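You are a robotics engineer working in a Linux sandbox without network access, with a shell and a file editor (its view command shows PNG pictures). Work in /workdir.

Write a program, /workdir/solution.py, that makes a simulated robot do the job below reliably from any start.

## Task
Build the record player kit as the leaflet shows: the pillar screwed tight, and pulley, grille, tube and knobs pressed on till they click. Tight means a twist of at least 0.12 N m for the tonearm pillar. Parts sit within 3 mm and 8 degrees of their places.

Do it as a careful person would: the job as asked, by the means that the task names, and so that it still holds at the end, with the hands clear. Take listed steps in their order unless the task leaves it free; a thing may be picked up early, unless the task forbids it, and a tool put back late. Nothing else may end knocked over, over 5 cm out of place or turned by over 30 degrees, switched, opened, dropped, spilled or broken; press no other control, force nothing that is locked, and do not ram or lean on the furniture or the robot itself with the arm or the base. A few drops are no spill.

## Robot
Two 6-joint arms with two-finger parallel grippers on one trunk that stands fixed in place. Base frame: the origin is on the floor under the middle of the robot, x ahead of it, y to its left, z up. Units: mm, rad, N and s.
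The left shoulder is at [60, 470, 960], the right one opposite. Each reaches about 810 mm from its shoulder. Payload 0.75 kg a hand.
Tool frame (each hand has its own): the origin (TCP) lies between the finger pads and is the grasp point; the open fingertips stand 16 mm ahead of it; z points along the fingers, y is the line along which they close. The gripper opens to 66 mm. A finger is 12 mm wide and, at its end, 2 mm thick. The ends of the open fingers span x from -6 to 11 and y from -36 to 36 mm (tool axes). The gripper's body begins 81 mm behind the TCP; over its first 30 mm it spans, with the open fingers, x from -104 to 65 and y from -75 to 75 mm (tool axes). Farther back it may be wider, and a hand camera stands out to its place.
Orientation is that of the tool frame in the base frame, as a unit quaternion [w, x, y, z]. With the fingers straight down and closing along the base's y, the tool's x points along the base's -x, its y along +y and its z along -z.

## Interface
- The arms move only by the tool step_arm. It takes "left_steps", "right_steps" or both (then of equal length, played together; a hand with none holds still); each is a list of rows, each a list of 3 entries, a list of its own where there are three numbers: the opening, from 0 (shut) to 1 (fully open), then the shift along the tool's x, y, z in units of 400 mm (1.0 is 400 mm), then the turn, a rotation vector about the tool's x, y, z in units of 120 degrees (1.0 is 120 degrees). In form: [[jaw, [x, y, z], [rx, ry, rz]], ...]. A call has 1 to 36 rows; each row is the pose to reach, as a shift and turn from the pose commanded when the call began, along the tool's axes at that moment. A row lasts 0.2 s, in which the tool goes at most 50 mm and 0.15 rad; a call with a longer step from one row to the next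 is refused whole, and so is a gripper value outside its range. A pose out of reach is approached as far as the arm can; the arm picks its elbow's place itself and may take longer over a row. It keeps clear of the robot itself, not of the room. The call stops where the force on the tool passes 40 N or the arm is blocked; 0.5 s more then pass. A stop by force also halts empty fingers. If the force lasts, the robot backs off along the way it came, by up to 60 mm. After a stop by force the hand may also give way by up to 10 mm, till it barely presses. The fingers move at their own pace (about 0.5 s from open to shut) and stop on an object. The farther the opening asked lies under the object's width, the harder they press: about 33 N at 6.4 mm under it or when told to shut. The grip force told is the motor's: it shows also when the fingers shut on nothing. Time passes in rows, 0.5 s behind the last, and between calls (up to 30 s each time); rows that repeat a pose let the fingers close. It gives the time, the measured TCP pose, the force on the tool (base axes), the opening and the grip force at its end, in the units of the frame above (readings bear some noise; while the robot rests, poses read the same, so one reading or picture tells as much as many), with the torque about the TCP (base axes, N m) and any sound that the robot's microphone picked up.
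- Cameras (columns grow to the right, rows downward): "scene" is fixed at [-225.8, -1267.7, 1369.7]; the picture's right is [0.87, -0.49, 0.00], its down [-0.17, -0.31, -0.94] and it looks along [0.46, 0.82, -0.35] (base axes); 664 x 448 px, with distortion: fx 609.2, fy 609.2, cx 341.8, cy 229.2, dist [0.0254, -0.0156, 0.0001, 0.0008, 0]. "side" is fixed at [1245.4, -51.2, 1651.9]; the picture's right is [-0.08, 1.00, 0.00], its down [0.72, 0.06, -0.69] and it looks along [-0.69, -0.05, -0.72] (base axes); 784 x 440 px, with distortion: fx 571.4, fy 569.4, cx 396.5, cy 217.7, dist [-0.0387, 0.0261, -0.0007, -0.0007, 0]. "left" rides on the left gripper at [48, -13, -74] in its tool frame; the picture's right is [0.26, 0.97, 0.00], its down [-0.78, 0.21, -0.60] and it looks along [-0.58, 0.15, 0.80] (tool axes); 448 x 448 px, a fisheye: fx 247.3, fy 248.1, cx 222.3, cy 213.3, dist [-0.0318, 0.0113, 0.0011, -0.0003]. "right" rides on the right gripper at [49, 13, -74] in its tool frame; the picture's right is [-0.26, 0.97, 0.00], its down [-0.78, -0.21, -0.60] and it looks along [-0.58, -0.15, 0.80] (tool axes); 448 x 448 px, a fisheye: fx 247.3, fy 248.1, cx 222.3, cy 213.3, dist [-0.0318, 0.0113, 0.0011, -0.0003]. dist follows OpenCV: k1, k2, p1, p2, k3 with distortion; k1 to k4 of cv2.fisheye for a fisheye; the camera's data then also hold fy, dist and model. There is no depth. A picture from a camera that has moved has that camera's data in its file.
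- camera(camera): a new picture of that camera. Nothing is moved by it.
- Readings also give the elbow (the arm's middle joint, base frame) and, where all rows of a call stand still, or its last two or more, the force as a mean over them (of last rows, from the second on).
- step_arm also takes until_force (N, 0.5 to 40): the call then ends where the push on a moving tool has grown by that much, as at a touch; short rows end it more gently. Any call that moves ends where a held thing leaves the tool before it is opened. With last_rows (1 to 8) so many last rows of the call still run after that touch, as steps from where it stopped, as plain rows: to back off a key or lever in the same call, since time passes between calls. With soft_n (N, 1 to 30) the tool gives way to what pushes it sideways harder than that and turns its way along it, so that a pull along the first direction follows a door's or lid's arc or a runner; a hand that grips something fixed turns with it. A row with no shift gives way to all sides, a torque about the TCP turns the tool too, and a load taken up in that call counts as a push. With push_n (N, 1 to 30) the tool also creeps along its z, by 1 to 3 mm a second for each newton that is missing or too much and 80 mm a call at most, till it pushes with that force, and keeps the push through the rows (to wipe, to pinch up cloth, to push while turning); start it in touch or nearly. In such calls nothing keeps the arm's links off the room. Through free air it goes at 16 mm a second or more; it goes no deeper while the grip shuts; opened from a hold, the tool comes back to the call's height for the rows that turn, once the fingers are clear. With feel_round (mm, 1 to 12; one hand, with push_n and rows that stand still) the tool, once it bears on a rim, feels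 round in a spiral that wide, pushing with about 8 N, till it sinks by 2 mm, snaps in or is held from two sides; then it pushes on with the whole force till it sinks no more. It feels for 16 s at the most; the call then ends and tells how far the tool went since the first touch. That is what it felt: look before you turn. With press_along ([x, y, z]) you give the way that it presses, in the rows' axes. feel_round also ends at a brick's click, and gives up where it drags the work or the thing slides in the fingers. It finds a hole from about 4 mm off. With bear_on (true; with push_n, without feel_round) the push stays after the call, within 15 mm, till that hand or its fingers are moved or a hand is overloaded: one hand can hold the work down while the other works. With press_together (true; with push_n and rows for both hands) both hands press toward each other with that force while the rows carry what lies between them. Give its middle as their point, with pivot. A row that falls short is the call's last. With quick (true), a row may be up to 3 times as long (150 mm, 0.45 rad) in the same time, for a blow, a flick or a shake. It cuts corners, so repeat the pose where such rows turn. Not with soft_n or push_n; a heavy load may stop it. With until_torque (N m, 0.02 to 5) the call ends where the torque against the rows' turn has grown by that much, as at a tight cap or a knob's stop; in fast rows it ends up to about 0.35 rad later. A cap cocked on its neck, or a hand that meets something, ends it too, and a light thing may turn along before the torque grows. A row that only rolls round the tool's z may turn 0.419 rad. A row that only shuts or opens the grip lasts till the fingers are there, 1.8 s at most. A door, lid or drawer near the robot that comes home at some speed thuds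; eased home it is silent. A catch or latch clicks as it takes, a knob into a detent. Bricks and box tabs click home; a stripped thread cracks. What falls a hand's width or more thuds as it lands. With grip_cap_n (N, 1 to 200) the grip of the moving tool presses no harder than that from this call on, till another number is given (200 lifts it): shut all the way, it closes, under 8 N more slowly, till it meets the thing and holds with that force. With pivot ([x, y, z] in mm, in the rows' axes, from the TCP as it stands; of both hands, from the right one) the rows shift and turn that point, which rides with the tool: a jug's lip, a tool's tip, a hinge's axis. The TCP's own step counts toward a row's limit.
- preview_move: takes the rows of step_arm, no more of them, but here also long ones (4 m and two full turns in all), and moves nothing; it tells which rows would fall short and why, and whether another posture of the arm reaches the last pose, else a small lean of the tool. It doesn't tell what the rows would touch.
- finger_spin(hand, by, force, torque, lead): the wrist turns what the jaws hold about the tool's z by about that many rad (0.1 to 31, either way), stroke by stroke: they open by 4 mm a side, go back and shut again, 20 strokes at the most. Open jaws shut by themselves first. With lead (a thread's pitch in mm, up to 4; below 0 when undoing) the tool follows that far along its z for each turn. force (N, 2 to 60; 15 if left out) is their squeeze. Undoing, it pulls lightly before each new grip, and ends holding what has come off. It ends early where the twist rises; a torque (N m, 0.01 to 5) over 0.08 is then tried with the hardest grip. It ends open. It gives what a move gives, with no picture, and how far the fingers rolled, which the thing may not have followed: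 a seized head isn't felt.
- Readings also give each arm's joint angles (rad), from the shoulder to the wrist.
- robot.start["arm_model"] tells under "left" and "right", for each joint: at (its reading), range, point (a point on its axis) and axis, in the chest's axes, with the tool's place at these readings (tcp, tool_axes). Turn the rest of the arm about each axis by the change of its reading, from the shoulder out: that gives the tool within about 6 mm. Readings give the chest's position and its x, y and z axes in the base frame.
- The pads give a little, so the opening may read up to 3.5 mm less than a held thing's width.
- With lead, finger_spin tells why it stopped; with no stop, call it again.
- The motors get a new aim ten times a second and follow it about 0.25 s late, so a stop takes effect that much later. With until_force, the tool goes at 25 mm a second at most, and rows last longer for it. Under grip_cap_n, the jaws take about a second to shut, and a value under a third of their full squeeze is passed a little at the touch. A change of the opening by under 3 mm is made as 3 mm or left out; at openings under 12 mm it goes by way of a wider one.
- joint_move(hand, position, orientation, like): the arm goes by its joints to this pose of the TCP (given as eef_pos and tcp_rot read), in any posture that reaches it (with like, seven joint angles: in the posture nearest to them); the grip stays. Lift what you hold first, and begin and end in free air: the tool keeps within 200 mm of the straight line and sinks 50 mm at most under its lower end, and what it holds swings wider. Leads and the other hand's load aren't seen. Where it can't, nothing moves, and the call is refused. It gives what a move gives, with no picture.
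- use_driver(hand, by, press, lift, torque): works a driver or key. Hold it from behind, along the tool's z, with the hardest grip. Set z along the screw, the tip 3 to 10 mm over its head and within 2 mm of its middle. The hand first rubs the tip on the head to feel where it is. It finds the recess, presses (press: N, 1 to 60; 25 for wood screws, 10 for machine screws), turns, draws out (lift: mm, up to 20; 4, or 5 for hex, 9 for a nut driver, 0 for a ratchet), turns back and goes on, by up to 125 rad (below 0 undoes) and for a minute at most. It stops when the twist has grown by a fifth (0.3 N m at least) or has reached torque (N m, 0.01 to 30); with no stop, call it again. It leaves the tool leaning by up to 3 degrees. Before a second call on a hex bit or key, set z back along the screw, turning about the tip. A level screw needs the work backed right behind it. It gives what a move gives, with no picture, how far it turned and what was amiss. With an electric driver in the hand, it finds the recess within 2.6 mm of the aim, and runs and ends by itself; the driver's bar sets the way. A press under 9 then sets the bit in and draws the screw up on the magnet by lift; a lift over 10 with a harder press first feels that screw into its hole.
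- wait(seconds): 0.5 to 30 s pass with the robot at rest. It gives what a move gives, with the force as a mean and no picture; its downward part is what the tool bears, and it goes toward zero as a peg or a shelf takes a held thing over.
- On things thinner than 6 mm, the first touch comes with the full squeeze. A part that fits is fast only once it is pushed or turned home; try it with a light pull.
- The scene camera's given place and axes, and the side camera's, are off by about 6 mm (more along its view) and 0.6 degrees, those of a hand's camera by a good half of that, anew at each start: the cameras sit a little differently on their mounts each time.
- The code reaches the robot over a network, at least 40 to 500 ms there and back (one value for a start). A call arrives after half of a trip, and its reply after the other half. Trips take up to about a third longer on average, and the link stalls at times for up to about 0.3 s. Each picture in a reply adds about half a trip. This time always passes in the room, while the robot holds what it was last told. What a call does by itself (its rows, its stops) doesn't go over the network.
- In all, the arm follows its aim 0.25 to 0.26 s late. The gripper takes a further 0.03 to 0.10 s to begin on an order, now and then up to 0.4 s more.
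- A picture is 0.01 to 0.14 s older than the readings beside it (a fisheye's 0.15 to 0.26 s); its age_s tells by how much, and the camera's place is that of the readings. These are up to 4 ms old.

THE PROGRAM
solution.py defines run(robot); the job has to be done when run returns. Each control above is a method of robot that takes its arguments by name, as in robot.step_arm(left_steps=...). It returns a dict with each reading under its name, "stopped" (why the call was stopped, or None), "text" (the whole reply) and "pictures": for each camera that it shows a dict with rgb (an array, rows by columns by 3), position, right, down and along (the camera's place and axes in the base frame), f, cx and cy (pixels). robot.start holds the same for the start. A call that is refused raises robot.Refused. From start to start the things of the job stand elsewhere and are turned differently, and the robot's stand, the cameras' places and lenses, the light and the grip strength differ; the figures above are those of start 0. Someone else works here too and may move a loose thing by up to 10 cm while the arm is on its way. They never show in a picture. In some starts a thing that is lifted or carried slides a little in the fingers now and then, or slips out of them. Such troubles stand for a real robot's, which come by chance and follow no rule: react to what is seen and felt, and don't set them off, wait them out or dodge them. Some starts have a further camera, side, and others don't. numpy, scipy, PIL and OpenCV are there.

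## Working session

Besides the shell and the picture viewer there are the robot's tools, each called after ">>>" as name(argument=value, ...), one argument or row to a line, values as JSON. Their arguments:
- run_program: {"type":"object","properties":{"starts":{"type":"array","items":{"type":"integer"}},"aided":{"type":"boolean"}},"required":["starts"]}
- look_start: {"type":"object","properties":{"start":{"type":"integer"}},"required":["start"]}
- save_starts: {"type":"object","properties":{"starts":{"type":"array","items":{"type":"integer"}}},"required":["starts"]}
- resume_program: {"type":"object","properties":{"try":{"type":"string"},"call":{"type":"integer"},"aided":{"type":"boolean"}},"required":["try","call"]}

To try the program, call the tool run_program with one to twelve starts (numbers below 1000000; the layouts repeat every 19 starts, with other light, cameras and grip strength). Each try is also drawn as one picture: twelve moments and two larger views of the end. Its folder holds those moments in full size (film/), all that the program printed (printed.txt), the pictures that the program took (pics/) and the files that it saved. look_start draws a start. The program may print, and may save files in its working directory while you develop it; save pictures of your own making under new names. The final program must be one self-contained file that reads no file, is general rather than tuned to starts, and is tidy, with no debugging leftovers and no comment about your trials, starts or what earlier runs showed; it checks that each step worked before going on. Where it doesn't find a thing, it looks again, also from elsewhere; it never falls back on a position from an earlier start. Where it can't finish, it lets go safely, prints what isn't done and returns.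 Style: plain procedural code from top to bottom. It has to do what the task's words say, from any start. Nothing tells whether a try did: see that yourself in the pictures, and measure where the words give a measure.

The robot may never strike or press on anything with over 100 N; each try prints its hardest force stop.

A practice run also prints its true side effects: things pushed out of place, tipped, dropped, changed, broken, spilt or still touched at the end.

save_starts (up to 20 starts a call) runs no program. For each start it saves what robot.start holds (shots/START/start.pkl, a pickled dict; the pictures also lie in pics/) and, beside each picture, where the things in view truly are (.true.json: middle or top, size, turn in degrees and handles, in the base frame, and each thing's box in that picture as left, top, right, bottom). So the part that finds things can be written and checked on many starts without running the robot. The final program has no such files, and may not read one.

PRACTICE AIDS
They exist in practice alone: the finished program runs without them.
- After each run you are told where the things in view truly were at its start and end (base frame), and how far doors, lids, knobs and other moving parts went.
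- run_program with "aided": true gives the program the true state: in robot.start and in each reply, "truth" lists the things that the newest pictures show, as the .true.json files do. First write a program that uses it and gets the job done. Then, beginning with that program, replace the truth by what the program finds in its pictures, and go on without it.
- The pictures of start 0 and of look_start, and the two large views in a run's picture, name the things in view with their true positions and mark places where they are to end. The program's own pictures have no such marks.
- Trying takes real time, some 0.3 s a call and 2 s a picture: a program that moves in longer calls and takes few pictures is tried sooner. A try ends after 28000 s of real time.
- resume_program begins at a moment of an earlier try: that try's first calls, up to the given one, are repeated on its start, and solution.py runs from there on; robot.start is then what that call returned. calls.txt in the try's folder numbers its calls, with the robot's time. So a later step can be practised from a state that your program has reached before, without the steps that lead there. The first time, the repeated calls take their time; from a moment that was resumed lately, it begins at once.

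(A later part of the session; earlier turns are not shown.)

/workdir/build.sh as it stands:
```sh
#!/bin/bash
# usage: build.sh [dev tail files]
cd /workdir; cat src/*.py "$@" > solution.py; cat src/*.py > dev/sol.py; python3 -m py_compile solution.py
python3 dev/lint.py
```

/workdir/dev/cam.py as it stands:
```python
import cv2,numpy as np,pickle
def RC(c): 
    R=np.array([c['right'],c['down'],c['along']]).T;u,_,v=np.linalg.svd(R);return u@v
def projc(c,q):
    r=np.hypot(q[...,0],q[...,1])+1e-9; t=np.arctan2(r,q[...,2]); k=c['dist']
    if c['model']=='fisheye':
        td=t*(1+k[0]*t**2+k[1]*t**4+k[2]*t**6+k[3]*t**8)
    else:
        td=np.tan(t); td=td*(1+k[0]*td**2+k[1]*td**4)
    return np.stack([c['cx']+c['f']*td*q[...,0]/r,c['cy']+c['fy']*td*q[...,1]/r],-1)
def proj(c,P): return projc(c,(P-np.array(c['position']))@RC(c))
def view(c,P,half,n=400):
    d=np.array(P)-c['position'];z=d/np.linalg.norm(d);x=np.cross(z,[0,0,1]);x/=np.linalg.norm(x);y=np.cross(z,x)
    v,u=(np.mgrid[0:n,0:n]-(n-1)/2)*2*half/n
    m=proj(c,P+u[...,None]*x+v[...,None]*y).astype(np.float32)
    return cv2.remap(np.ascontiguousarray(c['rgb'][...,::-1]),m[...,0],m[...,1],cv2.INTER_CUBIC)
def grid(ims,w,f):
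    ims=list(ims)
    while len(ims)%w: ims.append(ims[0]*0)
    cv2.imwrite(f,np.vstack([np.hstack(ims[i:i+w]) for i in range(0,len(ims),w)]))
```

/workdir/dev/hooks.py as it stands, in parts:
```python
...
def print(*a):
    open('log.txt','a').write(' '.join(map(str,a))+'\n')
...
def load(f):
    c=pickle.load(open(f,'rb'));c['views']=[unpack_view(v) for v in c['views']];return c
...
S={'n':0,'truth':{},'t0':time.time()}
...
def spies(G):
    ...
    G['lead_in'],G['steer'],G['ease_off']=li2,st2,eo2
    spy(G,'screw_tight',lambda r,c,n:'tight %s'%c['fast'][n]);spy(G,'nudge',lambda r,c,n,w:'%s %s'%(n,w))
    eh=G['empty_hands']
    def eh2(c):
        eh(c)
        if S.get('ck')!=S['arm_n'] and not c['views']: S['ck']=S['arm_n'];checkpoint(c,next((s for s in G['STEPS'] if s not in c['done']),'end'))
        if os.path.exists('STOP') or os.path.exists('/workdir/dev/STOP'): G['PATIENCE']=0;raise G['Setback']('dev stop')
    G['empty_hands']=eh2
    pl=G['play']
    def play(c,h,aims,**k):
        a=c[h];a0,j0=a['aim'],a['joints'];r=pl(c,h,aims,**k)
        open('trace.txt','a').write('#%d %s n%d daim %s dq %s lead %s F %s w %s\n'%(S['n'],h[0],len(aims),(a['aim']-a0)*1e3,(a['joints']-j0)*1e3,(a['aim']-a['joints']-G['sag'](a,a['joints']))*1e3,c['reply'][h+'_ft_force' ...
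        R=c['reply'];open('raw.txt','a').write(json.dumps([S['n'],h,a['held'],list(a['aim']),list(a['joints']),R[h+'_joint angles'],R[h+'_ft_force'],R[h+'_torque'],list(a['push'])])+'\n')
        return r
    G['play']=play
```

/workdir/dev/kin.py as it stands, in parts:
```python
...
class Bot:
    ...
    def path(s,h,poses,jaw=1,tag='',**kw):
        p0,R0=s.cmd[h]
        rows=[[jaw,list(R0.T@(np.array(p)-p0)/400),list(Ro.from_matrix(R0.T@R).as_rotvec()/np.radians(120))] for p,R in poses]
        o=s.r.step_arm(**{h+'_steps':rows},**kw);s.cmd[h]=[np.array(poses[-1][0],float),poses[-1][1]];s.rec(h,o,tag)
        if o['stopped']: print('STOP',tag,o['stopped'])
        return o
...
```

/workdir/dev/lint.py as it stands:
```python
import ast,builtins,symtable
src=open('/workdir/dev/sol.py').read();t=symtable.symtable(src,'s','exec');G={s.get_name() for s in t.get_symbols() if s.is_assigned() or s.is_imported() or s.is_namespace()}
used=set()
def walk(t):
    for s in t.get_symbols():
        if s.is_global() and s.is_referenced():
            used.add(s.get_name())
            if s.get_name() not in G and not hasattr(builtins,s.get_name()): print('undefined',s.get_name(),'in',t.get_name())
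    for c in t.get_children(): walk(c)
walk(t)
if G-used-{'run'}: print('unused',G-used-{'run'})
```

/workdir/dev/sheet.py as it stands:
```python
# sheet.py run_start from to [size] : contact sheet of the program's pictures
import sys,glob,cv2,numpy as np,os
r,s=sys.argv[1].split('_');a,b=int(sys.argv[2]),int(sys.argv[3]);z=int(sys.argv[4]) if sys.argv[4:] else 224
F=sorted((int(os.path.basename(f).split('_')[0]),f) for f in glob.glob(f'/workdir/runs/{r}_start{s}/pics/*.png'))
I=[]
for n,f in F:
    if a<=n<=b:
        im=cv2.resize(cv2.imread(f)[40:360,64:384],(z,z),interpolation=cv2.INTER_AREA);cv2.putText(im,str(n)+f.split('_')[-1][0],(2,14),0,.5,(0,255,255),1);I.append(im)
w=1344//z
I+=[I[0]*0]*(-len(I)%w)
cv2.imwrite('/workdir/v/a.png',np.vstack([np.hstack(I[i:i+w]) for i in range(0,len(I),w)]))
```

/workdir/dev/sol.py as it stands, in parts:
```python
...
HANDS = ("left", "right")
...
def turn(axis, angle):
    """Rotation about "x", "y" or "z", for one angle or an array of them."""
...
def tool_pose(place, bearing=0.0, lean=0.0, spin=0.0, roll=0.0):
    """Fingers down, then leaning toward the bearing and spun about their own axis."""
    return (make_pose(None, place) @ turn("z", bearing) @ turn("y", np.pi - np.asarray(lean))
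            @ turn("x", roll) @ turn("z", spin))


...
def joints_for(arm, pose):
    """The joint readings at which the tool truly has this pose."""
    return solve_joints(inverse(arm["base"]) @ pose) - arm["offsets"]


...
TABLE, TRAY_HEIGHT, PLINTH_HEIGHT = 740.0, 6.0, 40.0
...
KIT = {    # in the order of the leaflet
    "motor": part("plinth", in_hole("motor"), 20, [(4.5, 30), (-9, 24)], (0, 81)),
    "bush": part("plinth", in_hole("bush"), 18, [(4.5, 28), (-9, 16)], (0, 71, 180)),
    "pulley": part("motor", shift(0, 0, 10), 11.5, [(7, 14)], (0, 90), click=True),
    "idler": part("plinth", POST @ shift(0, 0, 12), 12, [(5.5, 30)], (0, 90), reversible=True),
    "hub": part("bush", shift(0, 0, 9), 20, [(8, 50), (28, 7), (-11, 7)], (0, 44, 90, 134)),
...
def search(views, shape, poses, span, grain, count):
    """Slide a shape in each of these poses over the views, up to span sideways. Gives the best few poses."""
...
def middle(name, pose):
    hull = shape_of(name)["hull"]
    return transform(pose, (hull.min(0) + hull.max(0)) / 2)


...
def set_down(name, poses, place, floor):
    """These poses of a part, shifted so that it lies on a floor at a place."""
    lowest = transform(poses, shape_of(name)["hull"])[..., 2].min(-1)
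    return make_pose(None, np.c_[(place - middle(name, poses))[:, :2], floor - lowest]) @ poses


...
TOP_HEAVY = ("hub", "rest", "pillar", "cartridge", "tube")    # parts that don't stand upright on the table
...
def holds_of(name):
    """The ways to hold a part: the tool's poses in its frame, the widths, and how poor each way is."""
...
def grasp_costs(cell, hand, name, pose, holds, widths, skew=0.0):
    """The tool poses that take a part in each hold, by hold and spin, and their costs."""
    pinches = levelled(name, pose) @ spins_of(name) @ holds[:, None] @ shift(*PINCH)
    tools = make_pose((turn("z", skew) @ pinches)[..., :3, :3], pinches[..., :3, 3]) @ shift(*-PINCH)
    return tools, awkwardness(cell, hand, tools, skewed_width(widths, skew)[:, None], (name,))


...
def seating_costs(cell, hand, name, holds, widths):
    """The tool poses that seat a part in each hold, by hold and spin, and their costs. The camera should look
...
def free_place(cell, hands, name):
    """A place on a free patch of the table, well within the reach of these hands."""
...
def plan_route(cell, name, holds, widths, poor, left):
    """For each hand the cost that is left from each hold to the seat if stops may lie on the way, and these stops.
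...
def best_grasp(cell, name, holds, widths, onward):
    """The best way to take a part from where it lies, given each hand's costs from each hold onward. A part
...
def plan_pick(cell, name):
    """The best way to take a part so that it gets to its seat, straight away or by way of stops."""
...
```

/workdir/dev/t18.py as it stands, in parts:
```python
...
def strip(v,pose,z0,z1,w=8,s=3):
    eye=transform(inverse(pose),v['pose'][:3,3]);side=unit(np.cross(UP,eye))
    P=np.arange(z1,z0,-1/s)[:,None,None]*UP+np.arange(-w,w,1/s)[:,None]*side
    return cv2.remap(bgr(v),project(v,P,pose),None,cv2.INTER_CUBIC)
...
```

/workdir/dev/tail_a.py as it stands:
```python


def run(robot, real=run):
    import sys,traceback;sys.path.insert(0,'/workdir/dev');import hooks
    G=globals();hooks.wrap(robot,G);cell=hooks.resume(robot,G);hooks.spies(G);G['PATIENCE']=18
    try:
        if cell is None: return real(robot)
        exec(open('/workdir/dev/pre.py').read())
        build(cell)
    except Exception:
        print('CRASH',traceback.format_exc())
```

View /workdir/v/a.png

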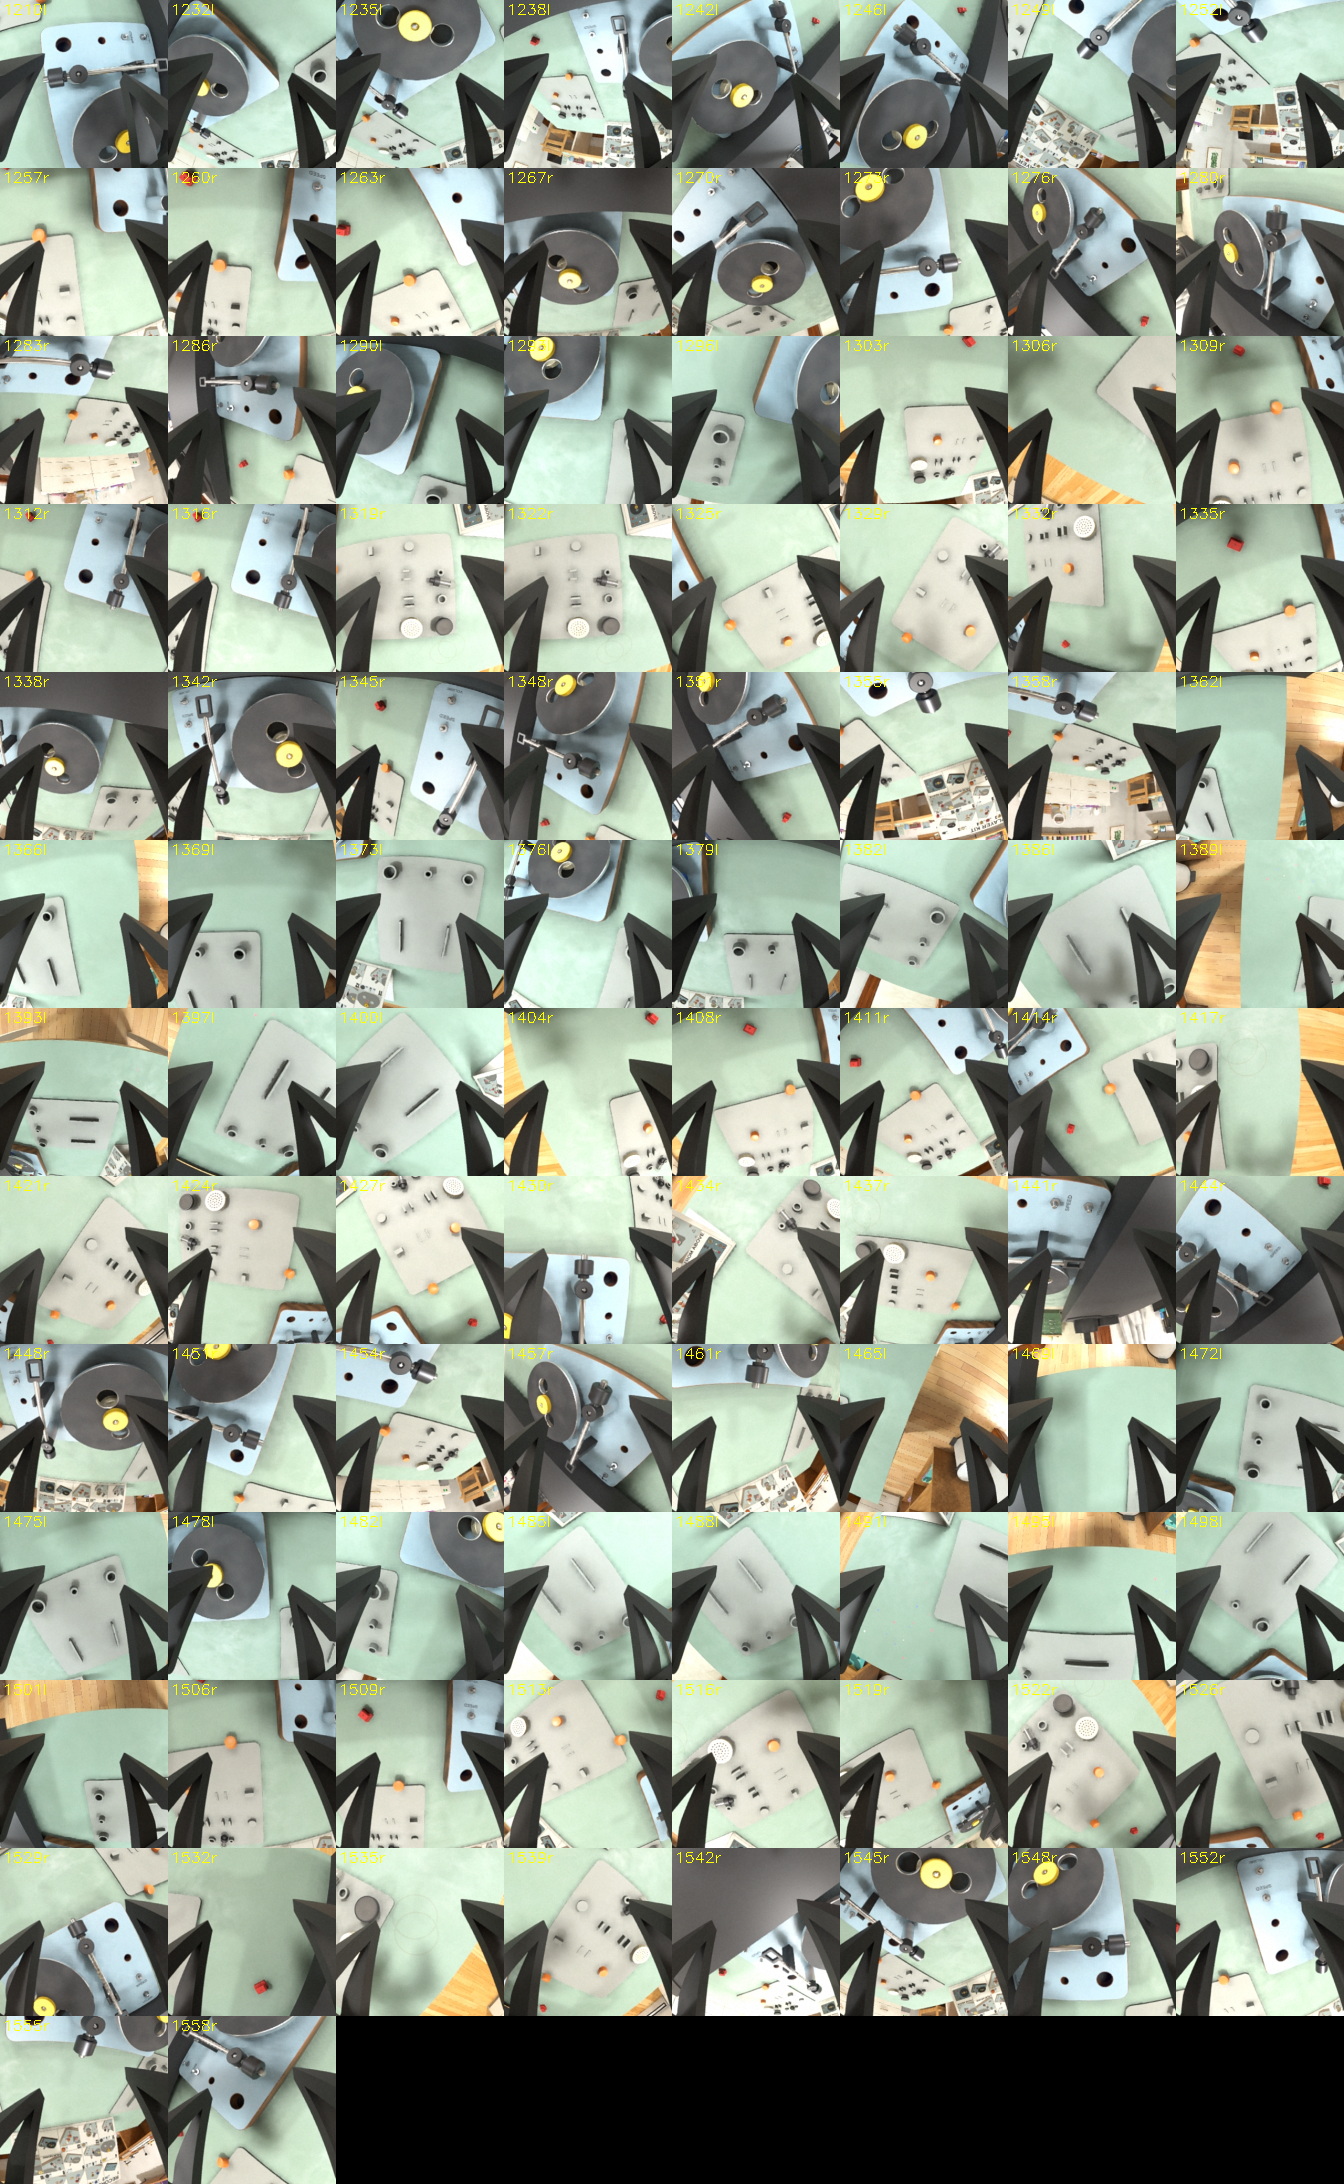

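```bash
cd /workdir/dev && export OMP_NUM_THREADS=1 && cat dv.py | head -20; grep "== cartridge" ../runs/050_start11417/log.txt; cat > t33.py <<'E'
from dv import *
import hooks,re,sol
d='../runs/050_start11417'
n=re.search(r'== cartridge: call (\d+)',open(d+'/log.txt').read())[1]
c=hooks.load(f'{d}/ck{n}.pkl');c['failed']=[]
name='cartridge'
for tilt in (74,180):
  for spin in (0,90):
    for yaw in (-44,46,136,-134):
        p=set_down(name,(turn('z',np.radians(yaw))@turn('y',np.radians(tilt))@turn('z',np.radians(spin)))[None],np.array([246,-326,750.]),TABLE)[0]
        c['poses'][name]=p
        holds,widths,poor=holds_of(name)
        g=grasp_costs(c,'right',name,p,holds,widths)[1]
        r=plan_pick(c,name);print(tilt,spin,yaw,middle(name,p).round(),np.isfinite(g).sum(),g.min().round(1),r['cost'].round(1))
for lean in np.arange(-1,1.1,.2): print(lean.round(1),joints_for(c['right'],tool_pose([246,-326,755],0.66,lean)).round(2))
E
python3 t33.py
```

```text
import sys,pickle,time,glob
sys.path.insert(0,'/workdir/dev')
from sol import *
import sol
from cam import grid
np.set_printoptions(precision=2,suppress=True,linewidth=200)
def bgr(v): return np.clip(v['rgb'][...,::-1]*300,0,255).astype(np.uint8)
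def draw(v,items,scale=1.5,mask=True):
    im=bgr(v)
    if mask: im[cv2.morphologyEx(v['free'],cv2.MORPH_GRADIENT,np.ones((2,2)))>0]=(255,0,255)
    im=cv2.resize(im,None,fx=scale,fy=scale,interpolation=cv2.INTER_CUBIC)
    for shape,pose in items:
        e,c,px,_=in_sight(v,shape,'edges',pose,NO_SOLIDS)
        for p,k in zip((px+.5)*scale-.5,c): cv2.circle(im,(int(p[0]*8),int(p[1]*8)),6,(0,0,255) if k else (0,200,0),-1,cv2.LINE_AA,3)
    return im
def crop(v,shape,pose,n=240,text='',half=None,dots=True):
    H=transform(pose,shape['hull']);P=(H.max(0)+H.min(0))/2;half=half or length(H-P).max()+6
    eye=v['pose'][:3,3];z=unit(P-eye);x=unit(np.cross(v['pose'][:3,1],z));y=np.cross(z,x)
    b,a=(np.mgrid[0:n,0:n]-(n-1)/2)*2*half/n
    m=project(v,P+a[...,None]*x+b[...,None]*y);im=cv2.remap(bgr(v),m,None,cv2.INTER_CUBIC)
== cartridge: call 1186, clock 1570, cpu 187, real 2501
== cartridge: call 1191, clock 1577, cpu 188, real 2507
== cartridge: call 1221, clock 1626, cpu 199, real 2554
== cartridge: call 1250, clock 1662, cpu 200, real 2590
== cartridge: call 1255, clock 1669, cpu 201, real 2596
== cartridge: call 1284, clock 1716, cpu 212, real 2643
== cartridge: call 1309, clock 1746, cpu 214, real 2673
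== cartridge: call 1399, clock 1889, cpu 227, real 3190
74 0 -44 [ 246. -326.  748.] 49 0.1 2.1
74 0 46 [ 246. -326.  748.] 20 0.0 3.4
74 0 136 [ 246. -326.  748.] 42 0.1 5.0
74 0 -134 [ 246. -326.  748.] 16 0.0 5.0
74 90 -44 [ 246. -326.  751.] 53 0.1 2.5
74 90 46 [ 246. -326.  751.] 21 0.0 6.6
74 90 136 [ 246. -326.  751.] 48 0.1 inf
74 90 -134 [ 246. -326.  751.] 18 0.0 8.3
180 0 -44 [ 246. -326.  752.] 36 0.0 inf
180 0 46 [ 246. -326.  752.] 36 0.0 inf
180 0 136 [ 246. -326.  752.] 36 0.0 inf
180 0 -134 [ 246. -326.  752.] 36 0.0 inf
180 90 -44 [ 246. -326.  752.] 36 0.0 inf
180 90 46 [ 246. -326.  752.] 36 0.0 inf
180 90 136 [ 246. -326.  752.] 36 0.0 inf
180 90 -134 [ 246. -326.  752.] 36 0.0 inf
-1.0 [0.6 0.8 1.8 0.1 1.5 0. ]
-0.8 [0.6 0.7 2.  0.1 1.3 0. ]
-0.6 [0.6 0.5 2.1 0.1 1.1 0. ]
-0.4 [0.6 0.4 2.3 0.1 0.9 0. ]
-0.2 [0.6 0.3 2.4 0.1 0.6 0. ]
-0.0 [0.6 0.2 2.5 0.1 0.4 0. ]
0.2 [0.6 0.2 2.7 0.1 0.1 0. ]
0.4 [ 0.6  0.2  2.8  3.2  0.3 -3.1]
0.6 [0.6 0.4 2.9 3.2 0.8 3.2]
0.8 [0.6 0.7 3.  3.2 1.3 3.2]
1.0 [0.6 1.  3.  3.2 1.8 3.1]
```

```bash
cd /workdir/dev && export OMP_NUM_THREADS=1 && cat > t34.py <<'E'
# t34.py run_start [names]: which resting poses at the staging places have no route
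from dv import *
import hooks,re,sol
for run in sys.argv[1].split(','):
  d='../runs/'+run.replace('_','_start');L=open(d+'/log.txt').read()
  for name in sys.argv[2:] or list(KIT)[:-1]:
    ns=re.findall(r'== %s: call (\d+)'%name,L)
    c=next(c for c in (hooks.load(f'{d}/ck{n}.pkl') for n in ns) if name not in c['fitted']);c['failed']=[]
    c['poses'].pop(name,None)
    holds,widths,poor=holds_of(name)
    left={h:seating_costs(c,h,name,holds,widths)[1].min(1) for h in HANDS}
    direct=[round(float((left[h]+poor).min()),1) for h in HANDS]
    left,stops=plan_route(c,name,holds,widths,poor,left)
    o=[]
    for hand in HANDS:
      place=free_place(c,(hand,),name)
      for tilt in KIT[name]['tilts']:
        if tilt==0 and name in TOP_HEAVY: continue
        for spin in KIT[name]['spins'][:2 if np.sin(tilt)>.1 else 1]:
          cs=[]
          for yaw in np.arange(6)*1.05+.3:
            c['poses'][name]=set_down(name,(turn('z',yaw)@turn('y',tilt)@turn('z',spin))[None],place,TABLE)[0]
            cs.append(best_grasp(c,name,holds,widths,{h:poor+left[h] for h in HANDS})['cost'])
            if KIT[name]['round'] and np.sin(tilt)<.1: break
          if np.isinf(cs).any(): o.append('%s t%d s%d %d/%d'%(hand[0],round(np.degrees(tilt)),np.degrees(spin),np.isinf(cs).sum(),len(cs)))
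      c['poses'].pop(name,None)
    print(run,name,direct,o,flush=True)
E
(timeout 560 python3 t34.py 050_11417 > /tmp/a.txt 2>&1 &) ; timeout 560 python3 t34.py 052_13304; sleep 5; cat /tmp/a.txt
```

```text
Traceback (most recent call last):
  File "/workdir/dev/t34.py", line 8, in <module>
    c=next(c for c in (hooks.load(f'{d}/ck{n}.pkl') for n in ns) if name not in c['fitted']);c['failed']=[]
StopIteration
```

```bash
cd /workdir/dev && export OMP_NUM_THREADS=1 && cat /tmp/a.txt; grep -m12 "^==" ../runs/052_start13304/log.txt; ls ../runs/052_start13304 | grep ck | head -3; grep "^== motor" ../runs/052_start13304/log.txt
```

```text
050_11417 motor [0.0, 0.0] []
Traceback (most recent call last):
  File "/workdir/dev/t34.py", line 8, in <module>
    c=next(c for c in (hooks.load(f'{d}/ck{n}.pkl') for n in ns) if name not in c['fitted']);c['failed']=[]
StopIteration
== survey: call 2, clock 4, cpu 1, real 2
== plinth: call 193, clock 326, cpu 103, real 616
== plinth: call 220, clock 363, cpu 104, real 652
== plinth: call 249, clock 406, cpu 107, real 687
== plinth: call 276, clock 442, cpu 107, real 720
== plinth: call 285, clock 451, cpu 108, real 729
== plinth: call 312, clock 486, cpu 110, real 765
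== plinth: call 336, clock 517, cpu 111, real 801
== motor: call 375, clock 563, cpu 112, real 853
== motor: call 385, clock 580, cpu 113, real 873
== bush: call 411, clock 619, cpu 119, real 931
== bush: call 451, clock 681, cpu 120, real 1039
ck1008.pkl
ck1027.pkl
ck1029.pkl
== motor: call 375, clock 563, cpu 112, real 853
== motor: call 385, clock 580, cpu 113, real 873
```

```bash
cd /workdir/dev && export OMP_NUM_THREADS=1 && python3 - <<'E'
s=open('t34.py').read()
s=s.replace("""    ns=re.findall(r'== %s: call (\\d+)'%name,L)
    c=next(c for c in (hooks.load(f'{d}/ck{n}.pkl') for n in ns) if name not in c['fitted']);c['failed']=[]""","""    n=re.search(r'== %s: call (\\d+)'%name,L)[1]
    c=hooks.load(f'{d}/ck{n}.pkl');c['failed']=[];c['fitted'].pop(name,None)""")
open('t34.py','w').write(s)
E
timeout 560 python3 t34.py 050_11417 > /tmp/a.txt 2>&1 & timeout 560 python3 /workdir/dev/t34.py 2>/dev/null; cd /workdir/dev; sleep 2;  OMP_NUM_THREADS=1 timeout 550 python3 t34.py 052_13304; wait; cat /tmp/a.txt
```

```text
052_13304 motor [0.0, 0.2] []
052_13304 bush [0.0, 0.0] []
052_13304 pulley [0.2, 0.3] []
052_13304 idler [0.0, 0.0] []
052_13304 hub [0.0, 0.0] []
052_13304 platter [0.3, 0.2] []
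052_13304 adapter [0.2, 0.2] []
052_13304 rest [0.0, 0.0] ['l t90 s90 2/6', 'r t90 s90 1/6']
052_13304 pillar [0.0, 0.0] []
052_13304 tonearm [0.2, 0.1] []
052_13304 counterweight [0.8, 0.1] []
052_13304 cartridge [0.4, inf] ['l t180 s0 6/6', 'r t74 s90 6/6', 'r t180 s0 6/6']
052_13304 tube [0.0, 0.0] []
052_13304 speaker [0.5, 0.0] ['l t180 s0 1/1', 'r t180 s0 1/1']
052_13304 grille [1.1, 0.4] []
052_13304 knob 1 [0.1, 0.0] []
050_11417 motor [0.0, 0.0] []
050_11417 bush [0.0, 0.0] []
050_11417 pulley [0.2, 0.2] []
050_11417 idler [0.0, 0.0] []
050_11417 hub [0.0, 0.0] []
050_11417 platter [0.2, 0.2] []
050_11417 adapter [0.2, 0.2] []
050_11417 rest [0.2, 0.0] ['l t90 s90 2/6', 'r t90 s90 1/6']
050_11417 pillar [0.4, 0.0] []
050_11417 tonearm [0.6, 0.0] []
050_11417 counterweight [0.6, 0.2] []
050_11417 cartridge [1.5, 0.6] ['l t180 s0 6/6', 'r t180 s0 6/6']
050_11417 tube [0.7, 0.0] []
050_11417 speaker [inf, 0.0] ['l t180 s0 1/1', 'r t180 s0 1/1']
050_11417 grille [inf, 0.4] []
050_11417 knob 1 [3.5, 0.2] []
```

```bash
cd /workdir/dev && export OMP_NUM_THREADS=1 && cat > t35.py <<'E'
from dv import *
import hooks,re,sol
np.set_printoptions(precision=2)
d='../runs/050_start11417';L=open(d+'/log.txt').read()
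name='rest'
n=re.search(r'== %s: call (\d+)'%name,L)[1]
c=hooks.load(f'{d}/ck{n}.pkl');c['failed']=[];c['fitted'].pop(name,None);c['poses'].pop(name,None)
holds,widths,poor=holds_of(name)
place=free_place(c,('right',),name);print(place)
for yaw in np.arange(0,6.28,.3):
    p=c['poses'][name]=set_down(name,(turn('z',yaw)@turn('y',np.pi/2)@turn('z',np.pi/2))[None],place,TABLE)[0]
    g=grasp_costs(c,'right',name,p,holds,widths)[1]
    print(yaw.round(1),np.isfinite(g).sum(),g.min().round(1),plan_pick(c,name)['cost'].round(1))
E
python3 t35.py
```

```text
[ 280. -312.  754.]
0.0 38 0.0 3.4
0.3 27 0.0 3.4
0.6 18 0.0 4.0
0.9 21 0.0 4.0
1.2 26 0.0 7.7
1.5 56 0.0 7.7
1.8 62 0.0 7.3
2.1 56 0.1 7.9
2.4 50 0.1 8.2
2.7 47 0.1 inf
3.0 42 0.0 inf
3.3 24 0.0 inf
3.6 18 0.0 inf
3.9 15 0.0 4.9
4.2 18 0.0 4.3
4.5 39 0.0 3.6
4.8 62 0.1 2.9
5.1 68 0.1 2.4
5.4 64 0.1 2.3
5.7 61 0.0 2.4
6.0 54 0.0 3.4
```

```bash
cd /workdir && rm -f v/a.png; python3 dev/sheet.py 053_15217 1075 1200 168; grep -c . runs/053_start15217/calls.txt; grep -v "step_arm$\|camera$\|joint_move$" runs/053_start15217/calls.txt | head; grep -h "not held" runs/05[02]*/log.txt | sort | uniq -c
```

```text
1787
      2 Setback: the cartridge is not held as it should be
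      1 Setback: the counterweight is not held as it should be
      1 Setback: the motor is not held as it should be
      2 Setback: the pillar is not held as it should be
      2 Setback: the tube is not held as it should be
```

View /workdir/v/a.png

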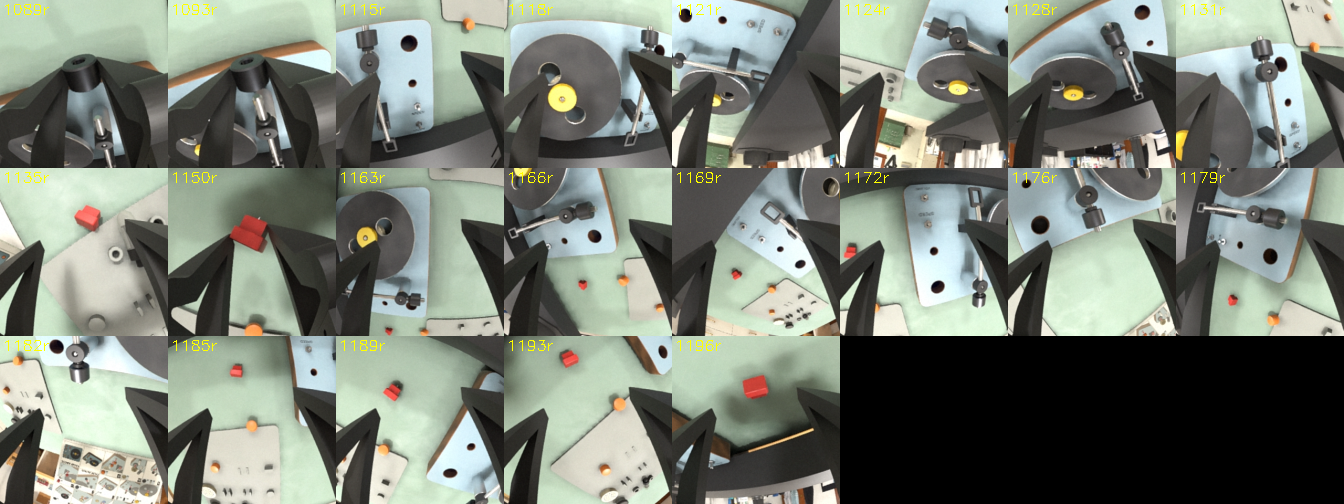

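```bash
cd /workdir && for s in 15206 15208 15212 15214; do echo $s $(ls runs/053_start$s/pics | grep png | awk -F_ '$1>400 && $1<1000' | sort -n | grep left | sed 's/_left.png//' | tr '\n' ' '); done; grep -h -A1 "plan_pick platter" runs/05[02]*/log.txt | cut -c1-110 | sed 's/ \+/ /g' | paste - - - | sed 's/at \[.*#/#/'
```

```text
15206 401 416 420 444 447 450 607 621 635 649 653 673 676 679 806 824 828 849 852 855 859 873 885 888 891 894 898 909 913 917 937 940 943
15208 415 418 422 479 496 499 502 558 575 579 596 600 603 607 617 625 628 631 635 638 650 655 659 670 674 677 815 831 835 854 857 860 864 974 977 980
15212 447 468 471 474 534 549 554 572 576 579 582 593 600 603 606 610 614 625 629 633 652 656 659
15214 411 414 417 420 450 453 457 509 528 531 534 589 605 609 630 633 636 640 654 657 660 664 667 678 682 686 706 709 712
 #871 plan_pick platter left w43/43 pitch 0 lean 1 cost 2.0 #883 grasp seen 0.50 miss [-0.3 0.6 -0.2] width 43.9	--
 #593 plan_pick platter left w43/43 pitch 0 lean 1 cost 2.1 #605 grasp seen 0.51 miss [0.4 0.3 2.4] width 44.2	--
 #700 plan_pick platter left w43/43 pitch 22 lean 23 cost 12.7 #712 grasp seen 0.65 miss [ 0.1 -0.7 0.2] width 44.4	--
 #782 plan_pick platter left w43/43 pitch 22 lean 22 cost 11.3 #792 grasp seen 0.72 miss [ 1. -0.6 0.1] width 44.4	--
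 #881 plan_pick platter left w43/43 pitch 0 lean 1 cost 2.1 #892 grasp seen 0.50 miss [-0.2 0.5 1.4] width 44.2	--
 #576 plan_pick platter left w43/43 pitch 0 lean 1 cost 2.2 #587 grasp seen 0.53 miss [-0.2 -0.3 1.3] width 44.0	--
 #538 plan_pick platter left w43/43 pitch 0 lean 0 cost 2.0 #549 grasp seen 0.71 miss [-0.9 0.6 1.4] width 43.9	--
 #640 plan_pick platter left w43/43 pitch 0 lean 1 cost 2.3 #650 grasp seen 0.47 miss [0.2 0.9 1.3] width 44.3	--
 #602 plan_pick platter left w43/43 pitch 0 lean 0 cost 2.1 #613 grasp seen 0.46 miss [ 0.3 -0.6 1.5] width 44.3	--
 #751 plan_pick platter left w43/43 pitch 0 lean 0 cost 3.1 #763 grasp seen 0.71 miss [-0.1 -0.2 1.1] width 44.0	--
 #569 plan_pick platter left w43/43 pitch 0 lean 1 cost 1.8 #579 grasp seen 0.51 miss [ 0.1 -2.2 2.2] width 43.9	--
 #602 plan_pick platter left w43/43 pitch 0 lean 0 cost 2.0 #614 grasp seen 0.54 miss [ 0.7 -0.9 2.9] width 44.4	--
 #746 plan_pick platter left w43/43 pitch 0 lean 1 cost 2.2 #757 grasp seen 0.70 miss [ 0.1 -0.2 1.1] width 43.9	--
 #776 plan_pick platter left w43/43 pitch 0 lean 0 cost 2.0 #787 grasp seen 0.70 miss [-0.4 0. 1. ] width 44.1	--
 #564 plan_pick platter left w43/43 pitch 0 lean 0 cost 2.1 #576 grasp seen 0.67 miss [0.3 0.6 1.1] width 44.5	--
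 #570 plan_pick platter left w43/43 pitch 0 lean 0 cost 2.0 #581 grasp seen 0.53 miss [-0.1 0. 1. ] width 44.2	--
 #566 plan_pick platter left w43/43 pitch 0 lean 0 cost 2.2 #577 grasp seen 0.52 miss [0.4 0.2 0.4] width 44.2	--
 #578 plan_pick platter left w43/43 pitch 0 lean 1 cost 2.0 #589 grasp seen 0.47 miss [-1.6 -1.1 2.5] width 44.1	--
 #536 plan_pick platter left w43/43 pitch 0 lean 1 cost 2.0 #546 grasp seen 0.52 miss [-0. -0.7 0.3] width 44.1	--
 #752 plan_pick platter left w43/43 pitch 0 lean 0 cost 2.1 #763 grasp seen 0.51 miss [-0.3 -0.8 1.9] width 44.0	
```

```bash
cd /workdir && cat > dev/sheet2.py <<'E'
# sheet2.py size run_start:n,n,n ... : one row of the program's pictures per argument
import sys,glob,cv2,numpy as np
z=int(sys.argv[1]);R=[]
for a in sys.argv[2:]:
    rs,ns=a.split(':');r,s=rs.split('_');I=[]
    for n in ns.split(','):
        f=glob.glob(f'/workdir/runs/{r}_start{s}/pics/{int(n):03d}_*.png')[0]
        im=cv2.resize(cv2.imread(f)[20:380,44:404],(z,z),interpolation=cv2.INTER_AREA);cv2.putText(im,n+f.split('_')[-1][0],(2,14),0,.5,(0,255,255),1);I.append(im)
    R.append(I)
w=max(map(len,R))
cv2.imwrite('/workdir/v/a.png',np.vstack([np.hstack(I+[I[0]*0]*(w-len(I))) for I in R]))
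E
rm -f v/a.png; python3 dev/sheet2.py 200 053_15206:859,873,885,888,898,909 053_15208:607,617,625,628,638,650 053_15212:582,593,600,603,614,625 053_15214:640,654,657,660,667,678; sed -n 570,592p runs/053_start15212/calls.txt | tr '\n' ';'
```

```text
570 810.1 s step_arm;571 810.9 s step_arm;572 811.8 s step_arm;573 812.6 s step_arm;574 813.8 s step_arm;575 816.2 s step_arm;576 817.0 s step_arm;577 817.1 s camera;578 821.3 s step_arm;579 822.1 s joint_move;580 822.9 s step_arm;581 823.0 s camera;582 825.8 s step_arm;583 827.2 s step_arm;584 828.0 s step_arm;585 828.1 s camera;586 829.2 s step_arm;587 830.0 s step_arm;588 830.9 s step_arm;589 831.7 s step_arm;590 832.5 s step_arm;591 833.3 s step_arm;592 834.1 s step_arm;
```

View /workdir/v/a.png

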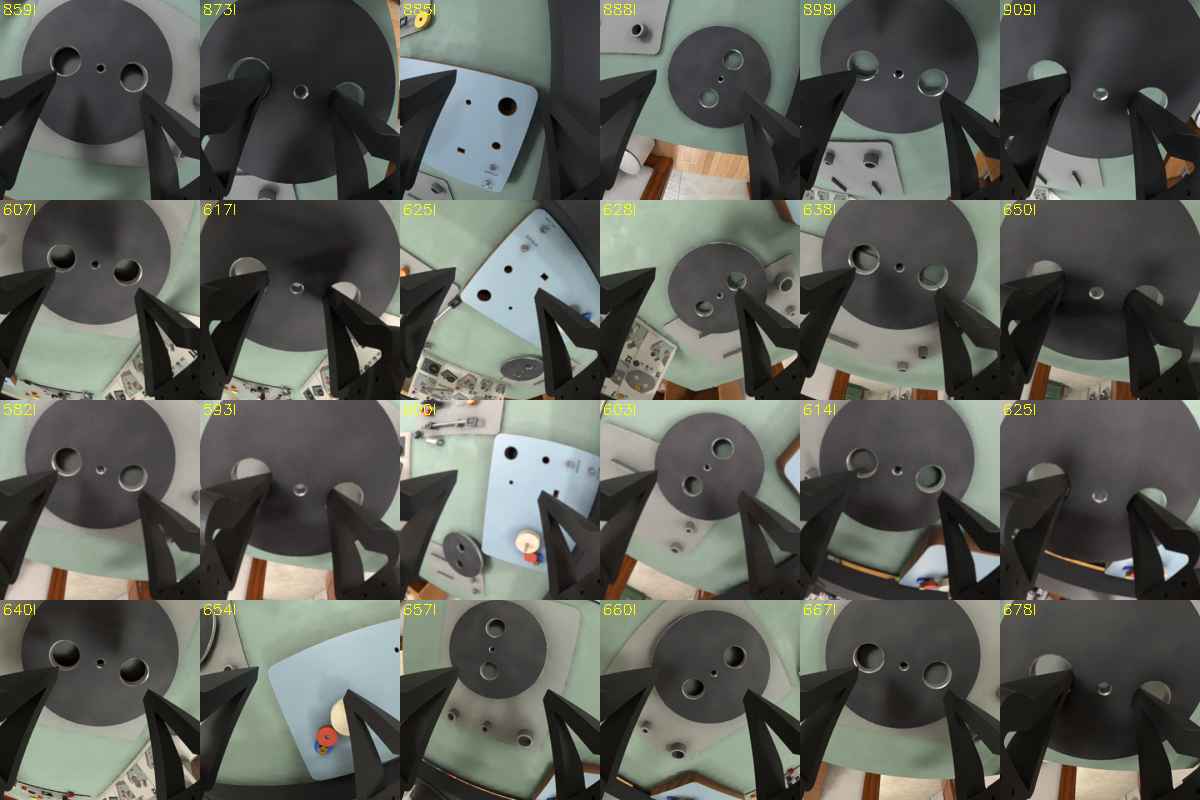

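```bash
cd /workdir && cat dev/pre.py && python3 - <<'E'
s=open('dev/hooks.py').read()
s=s.replace("""    pl=G['play']
""","""    ch=G['check_hold']
    def ch2(c,h):
        try: ch(c,h)
        except G['Setback']:
            print('  #%d HOLD w %s grip %s force %s at %s stopped %s'%(S['n'],c[h]['width'],c[h]['grip'],c['reply'][h+'_grip_force'],c[h]['tool'][:3,3],c['reply']['stopped']));raise
    G['check_hold']=ch2
    pl=G['play']
""")
s=s.replace("""        if os.path.exists('STOP') or""","""        if open('/workdir/dev/until').read().strip() in c['done'] or os.path.exists('STOP') or""")
open('dev/hooks.py','w').write(s)
E
echo platter > dev/until; ./build.sh dev/tail_a.py
```

```text
_s=open('/workdir/dev/upto').read().strip()
if _s=='first':
    for _s in G['STEPS']:
        if _s not in cell['done']: break
if _s!='end':
    G['STEPS']=G['STEPS'][:G['STEPS'].index(_s)+1]
    G['EXPOSED']=set()
```

>>> run_program(
  starts=[15208,15212],
)

```text
start 15208: the program ran to its end; ended at 900 s after 607 calls; force stops 0; side effects: none; picture: runs/054_start15208/film.png
truly, at the start (base frame, mm): player plinth middle [550.0, 120.0, 772.0], turned -90.0 degrees; brass bearing bush middle [524.0, 535.0, 759.0], turned -157.0 degrees; small motor middle [364.0, 504.0, 755.0], turned -111.0 degrees; rubber idler wheel middle [507.0, -263.0, 751.0], turned -118.0 degrees; drive hub middle [462.0, 445.0, 770.0], turned 126.0 degrees; turntable platter middle [602.0, 413.0, 765.0], turned 0.0 degrees; singles adapter middle [440.0, -283.0, 751.0], turned -90.0 degrees; forked arm rest middle [590.0, -160.0, 782.0], turned -90.0 degrees; tonearm middle [522.0, -77.0, 755.0], turned -106.0 degrees; counterweight middle [546.0, -135.0, 758.0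], turned 53.0 degrees; pickup cartridge middle [590.0, -220.0, 760.0], turned -90.0 degrees; small speaker middle [722.0, -235.0, 751.0], turned 73.0 degrees; motor pulley middle [533.0, -205.0, 753.0], turned 32.0 degrees; tonearm pillar middle [687.0, -119.0, 757.0], turned 36.0 degrees; speaker grille middle [590.0, -283.0, 753.0], turned -90.0 degrees; amplifier tube middle [672.0, -57.0, 754.0], turned 74.0 degrees
truly, at the end (base frame, mm): player plinth middle [289.0, 89.0, 772.0], turned -91.0 degrees; brass bearing bush middle [290.0, 145.0, 777.0], turned 145.0 degrees; small motor middle [254.0, 195.0, 781.0], turned 154.0 degrees; rubber idler wheel middle [274.0, 182.0, 798.0], turned 46.0 degrees; drive hub middle [289.0, 144.0, 800.0], turned 171.0 degrees; turntable platter middle [289.0, 144.0, 812.0], turned -137.0 degrees; singles adapter middle [440.0, -283.0, 751.0], turned -90.0 degrees; forked arm rest middle [590.0, -160.0, 782.0], turned -90.0 degrees; tonearm middle [522.0, -77.0, 755.0], turned -106.0 degrees; counterweight middle [546.0, -135.0, 758.0], turned 53.0 degrees; pickup cartridge middle [590.0, -220.0, 760.0], turned -90.0 degrees; small speaker middle [722.0, -235.0, 751.0], turned 73.0 degrees; motor pulley middle [254.0, 195.0, 797.0], turned 166.0 degrees; tonearm pillar middle [687.0, -119.0, 758.0], turned 36.0 degrees; speaker grille middle [590.0, -283.0, 753.0], turned -90.0 degrees; amplifier tube middle [672.0, -57.0, 754.0], turned 74.0 degrees

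start 15212: the program ran to its end; ended at 798 s after 561 calls; force stops 0; side effects: none; picture: runs/054_start15212/film.png
truly, at the start (base frame, mm): player plinth middle [550.0, 20.0, 772.0], turned -90.0 degrees; brass bearing bush middle [464.0, 415.0, 759.0], turned 160.0 degrees; small motor middle [449.0, 243.0, 767.0], turned -84.0 degrees; rubber idler wheel middle [515.0, -383.0, 751.0], turned -90.0 degrees; drive hub middle [436.0, 359.0, 770.0], turned 154.0 degrees; turntable platter middle [600.0, 344.0, 765.0], turned 6.0 degrees; singles adapter middle [454.0, -393.0, 751.0], turned 19.0 degrees; forked arm rest middle [590.0, -260.0, 782.0], turned -90.0 degrees; tonearm middle [547.0, -195.0, 764.0], turned -90.0 degrees; counterweight middle [671.0, -173.0, 758.0], turned -147.0 degrees; pickup cartridge middle [625.0, -240.0, 758.0], turned 169.0 degrees; small speaker middle [665.0, -383.0, 758.0], turned -90.0 degrees; motor pulley middle [515.0, -320.0, 753.0], turned -90.0 degrees; tonearm pillar middle [595.0, -149.0, 751.0], turned 80.0 degrees; speaker grille middle [590.0, -383.0, 753.0], turned -90.0 degrees; amplifier tube middle [563.0, -307.0, 757.0], turned 56.0 degrees
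truly, at the end (base frame, mm): player plinth middle [299.0, 18.0, 772.0], turned -90.0 degrees; brass bearing bush middle [299.0, 73.0, 777.0], turned 123.0 degrees; small motor middle [264.0, 123.0, 781.0], turned -85.0 degrees; rubber idler wheel middle [282.0, 110.0, 798.0], turned 174.0 degrees; drive hub middle [299.0, 73.0, 800.0], turned 136.0 degrees; turntable platter middle [299.0, 72.0, 812.0], turned -151.0 degrees; singles adapter middle [454.0, -393.0, 751.0], turned 19.0 degrees; forked arm rest middle [590.0, -260.0, 782.0], turned -90.0 degrees; tonearm middle [547.0, -195.0, 764.0], turned -90.0 degrees; counterweight middle [673.0, -172.0, 758.0], turned -147.0 degrees; pickup cartridge middle [625.0, -240.0, 758.0], turned 169.0 degrees; small speaker middle [665.0, -383.0, 758.0], turned -90.0 degrees; motor pulley middle [264.0, 123.0, 797.0], turned -161.0 degrees; tonearm pillar middle [595.0, -149.0, 751.0], turned 80.0 degrees; speaker grille middle [590.0, -383.0, 753.0], turned -90.0 degrees; amplifier tube middle [564.0, -308.0, 757.0], turned -21.0 degrees
```

```bash
cd /workdir; for s in 15208 15212; do grep -A22 -m1 "plan_pick platter" runs/054_start$s/log.txt | cut -c1-200 | sed 's/ \+/ /g'; done
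```

```text
 #559 plan_pick platter left w43/43 pitch 0 lean 0 cost 2.1 at [604. 414. 765.] t0
 #570 grasp seen 0.69 miss [-0.4 0.8 2.5] width 43.8
 #573 held 0.71 moved [-0.2 0.6 -2.8] w 43.8 tilt 1/None
 #573 plan_put seat lean 0
 #577 held 0.71 moved [ 0. -0. -0.1] w 43.8 tilt 1/None
 #581 held 0.66 moved [ 0. 0. -0.] w 43.8 tilt 1/None
entry [-0. 0.1 -5.1] [-0.6, -0.5, -3.0]
left [ 0. -0. 1.9] [-1.3, 3.5, 7.6]
== platter: call 596, clock 878, cpu 130, real 998
 #606 inspect platter 0.57 at [-55. -0.1 30.1] err [0.1 0.1 0. ] None
== platter: call 605, clock 896, cpu 131, real 1014
Setback: dev stop
Stopped: dev stop
Not done: adapter, rest, pillar, tonearm, counterweight, cartridge, tube, speaker, grille, knob 1, knob 2
 #512 plan_pick platter left w43/43 pitch 0 lean 1 cost 2.0 at [606. 340. 765.] t1
 #522 grasp seen 0.67 miss [-0.7 1.6 0.3] width 43.9
 #525 held 0.67 moved [-0.5 1.1 -0.3] w 43.9 tilt 1/None
 #525 plan_put seat lean 0
 #530 held 0.63 moved [ 0.1 -0. -0.1] w 43.9 tilt 1/None
 #534 held 0.64 moved [ 0. 0. -0.1] w 43.9 tilt 1/None
entry [-0.2 -0.4 -7. ] [0.3, 0.4, -2.7]
left [-0.6 -0.5 2.5] [-1.5, 4.0, 6.1]
== platter: call 550, clock 783, cpu 104, real 948
 #560 inspect platter 0.51 at [-55. 0.1 30.6] err [0.1 0.6 0.2] None
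== platter: call 559, clock 794, cpu 105, real 959
Setback: dev stop
Stopped: dev stop
Not done: adapter, rest, pillar, tonearm, counterweight, cartridge, tube, speaker, grille, knob 1, knob 2
```

```bash
cd /workdir && echo none > dev/until; rm -rf runs/054_*; for f in runs/05[02]*/log.txt; do grep -B3 -A7 "not held" $f | grep "grasp\|held\|spot\|put_aside" | grep -v "^--" | sed 's/ \+/ /g; s/seen.*width/w/; s/true off.*//' | cut -c1-70 | tr '\n' '|' | sed "s#^#$(echo $f | cut -c6-20) #; s/$/\n/"; done
```

```text
050_start11400/  #535 grasp w 27.9| #536 row 3 (left hand): the held thing left the tool|Setback: the motor is not held as it should be| #550 spot motor at [484. 209. 755.] t81 | #563 grasp w 28.3|
050_start11417/  #1235 grasp w 27.6|Setback: the cartridge is not held as it should be| #1240 held 0.03 moved [ 0.1 -0. -0.3] w 27.4 tilt 74/80| #1250 put_aside ok|
050_start11418/  #203 spot cartridge at [ 634. -286. 759.] t177 | #216 grasp w 23.1|Setback: the cartridge is not held as it should be| #221 held 0.03 moved [-0.3 -1.5 1.1] w 23.1 tilt 180/87| #231 put_aside ok|
052_start13304/  #908 grasp w 21.6| #909 row 7 (right hand): the held thing left the tool|Setback: the pillar is not held as it should be| #938 spot pillar at [ 645. -347. 758.] t90 | #1023 grasp w 21.3| #1024 row 6 (right hand): the held thing left the tool|Setback: the pillar is not held as it should be|
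052_start13311/  #953 grasp w 22.9| #954 row 6 (right hand): the held thing left the tool|Setback: the counterweight is not held as it should be| #979 spot counterweight at [ 616. -160. 758.] t88 |
052_start13316/  #1430 grasp w 20.4| #1431 row 7 (right hand): the held thing left the tool|Setback: the tube is not held as it should be| #1447 spot tube at [ 717. -284. 752.] t91 | #1462 grasp w 20.4| #1463 row 5 (right hand): the held thing left the tool|Setback: the tube is not held as it should be| #1479 spot tube at [ 724. -284. 752.] t91 | #1494 grasp w 18.8|
```

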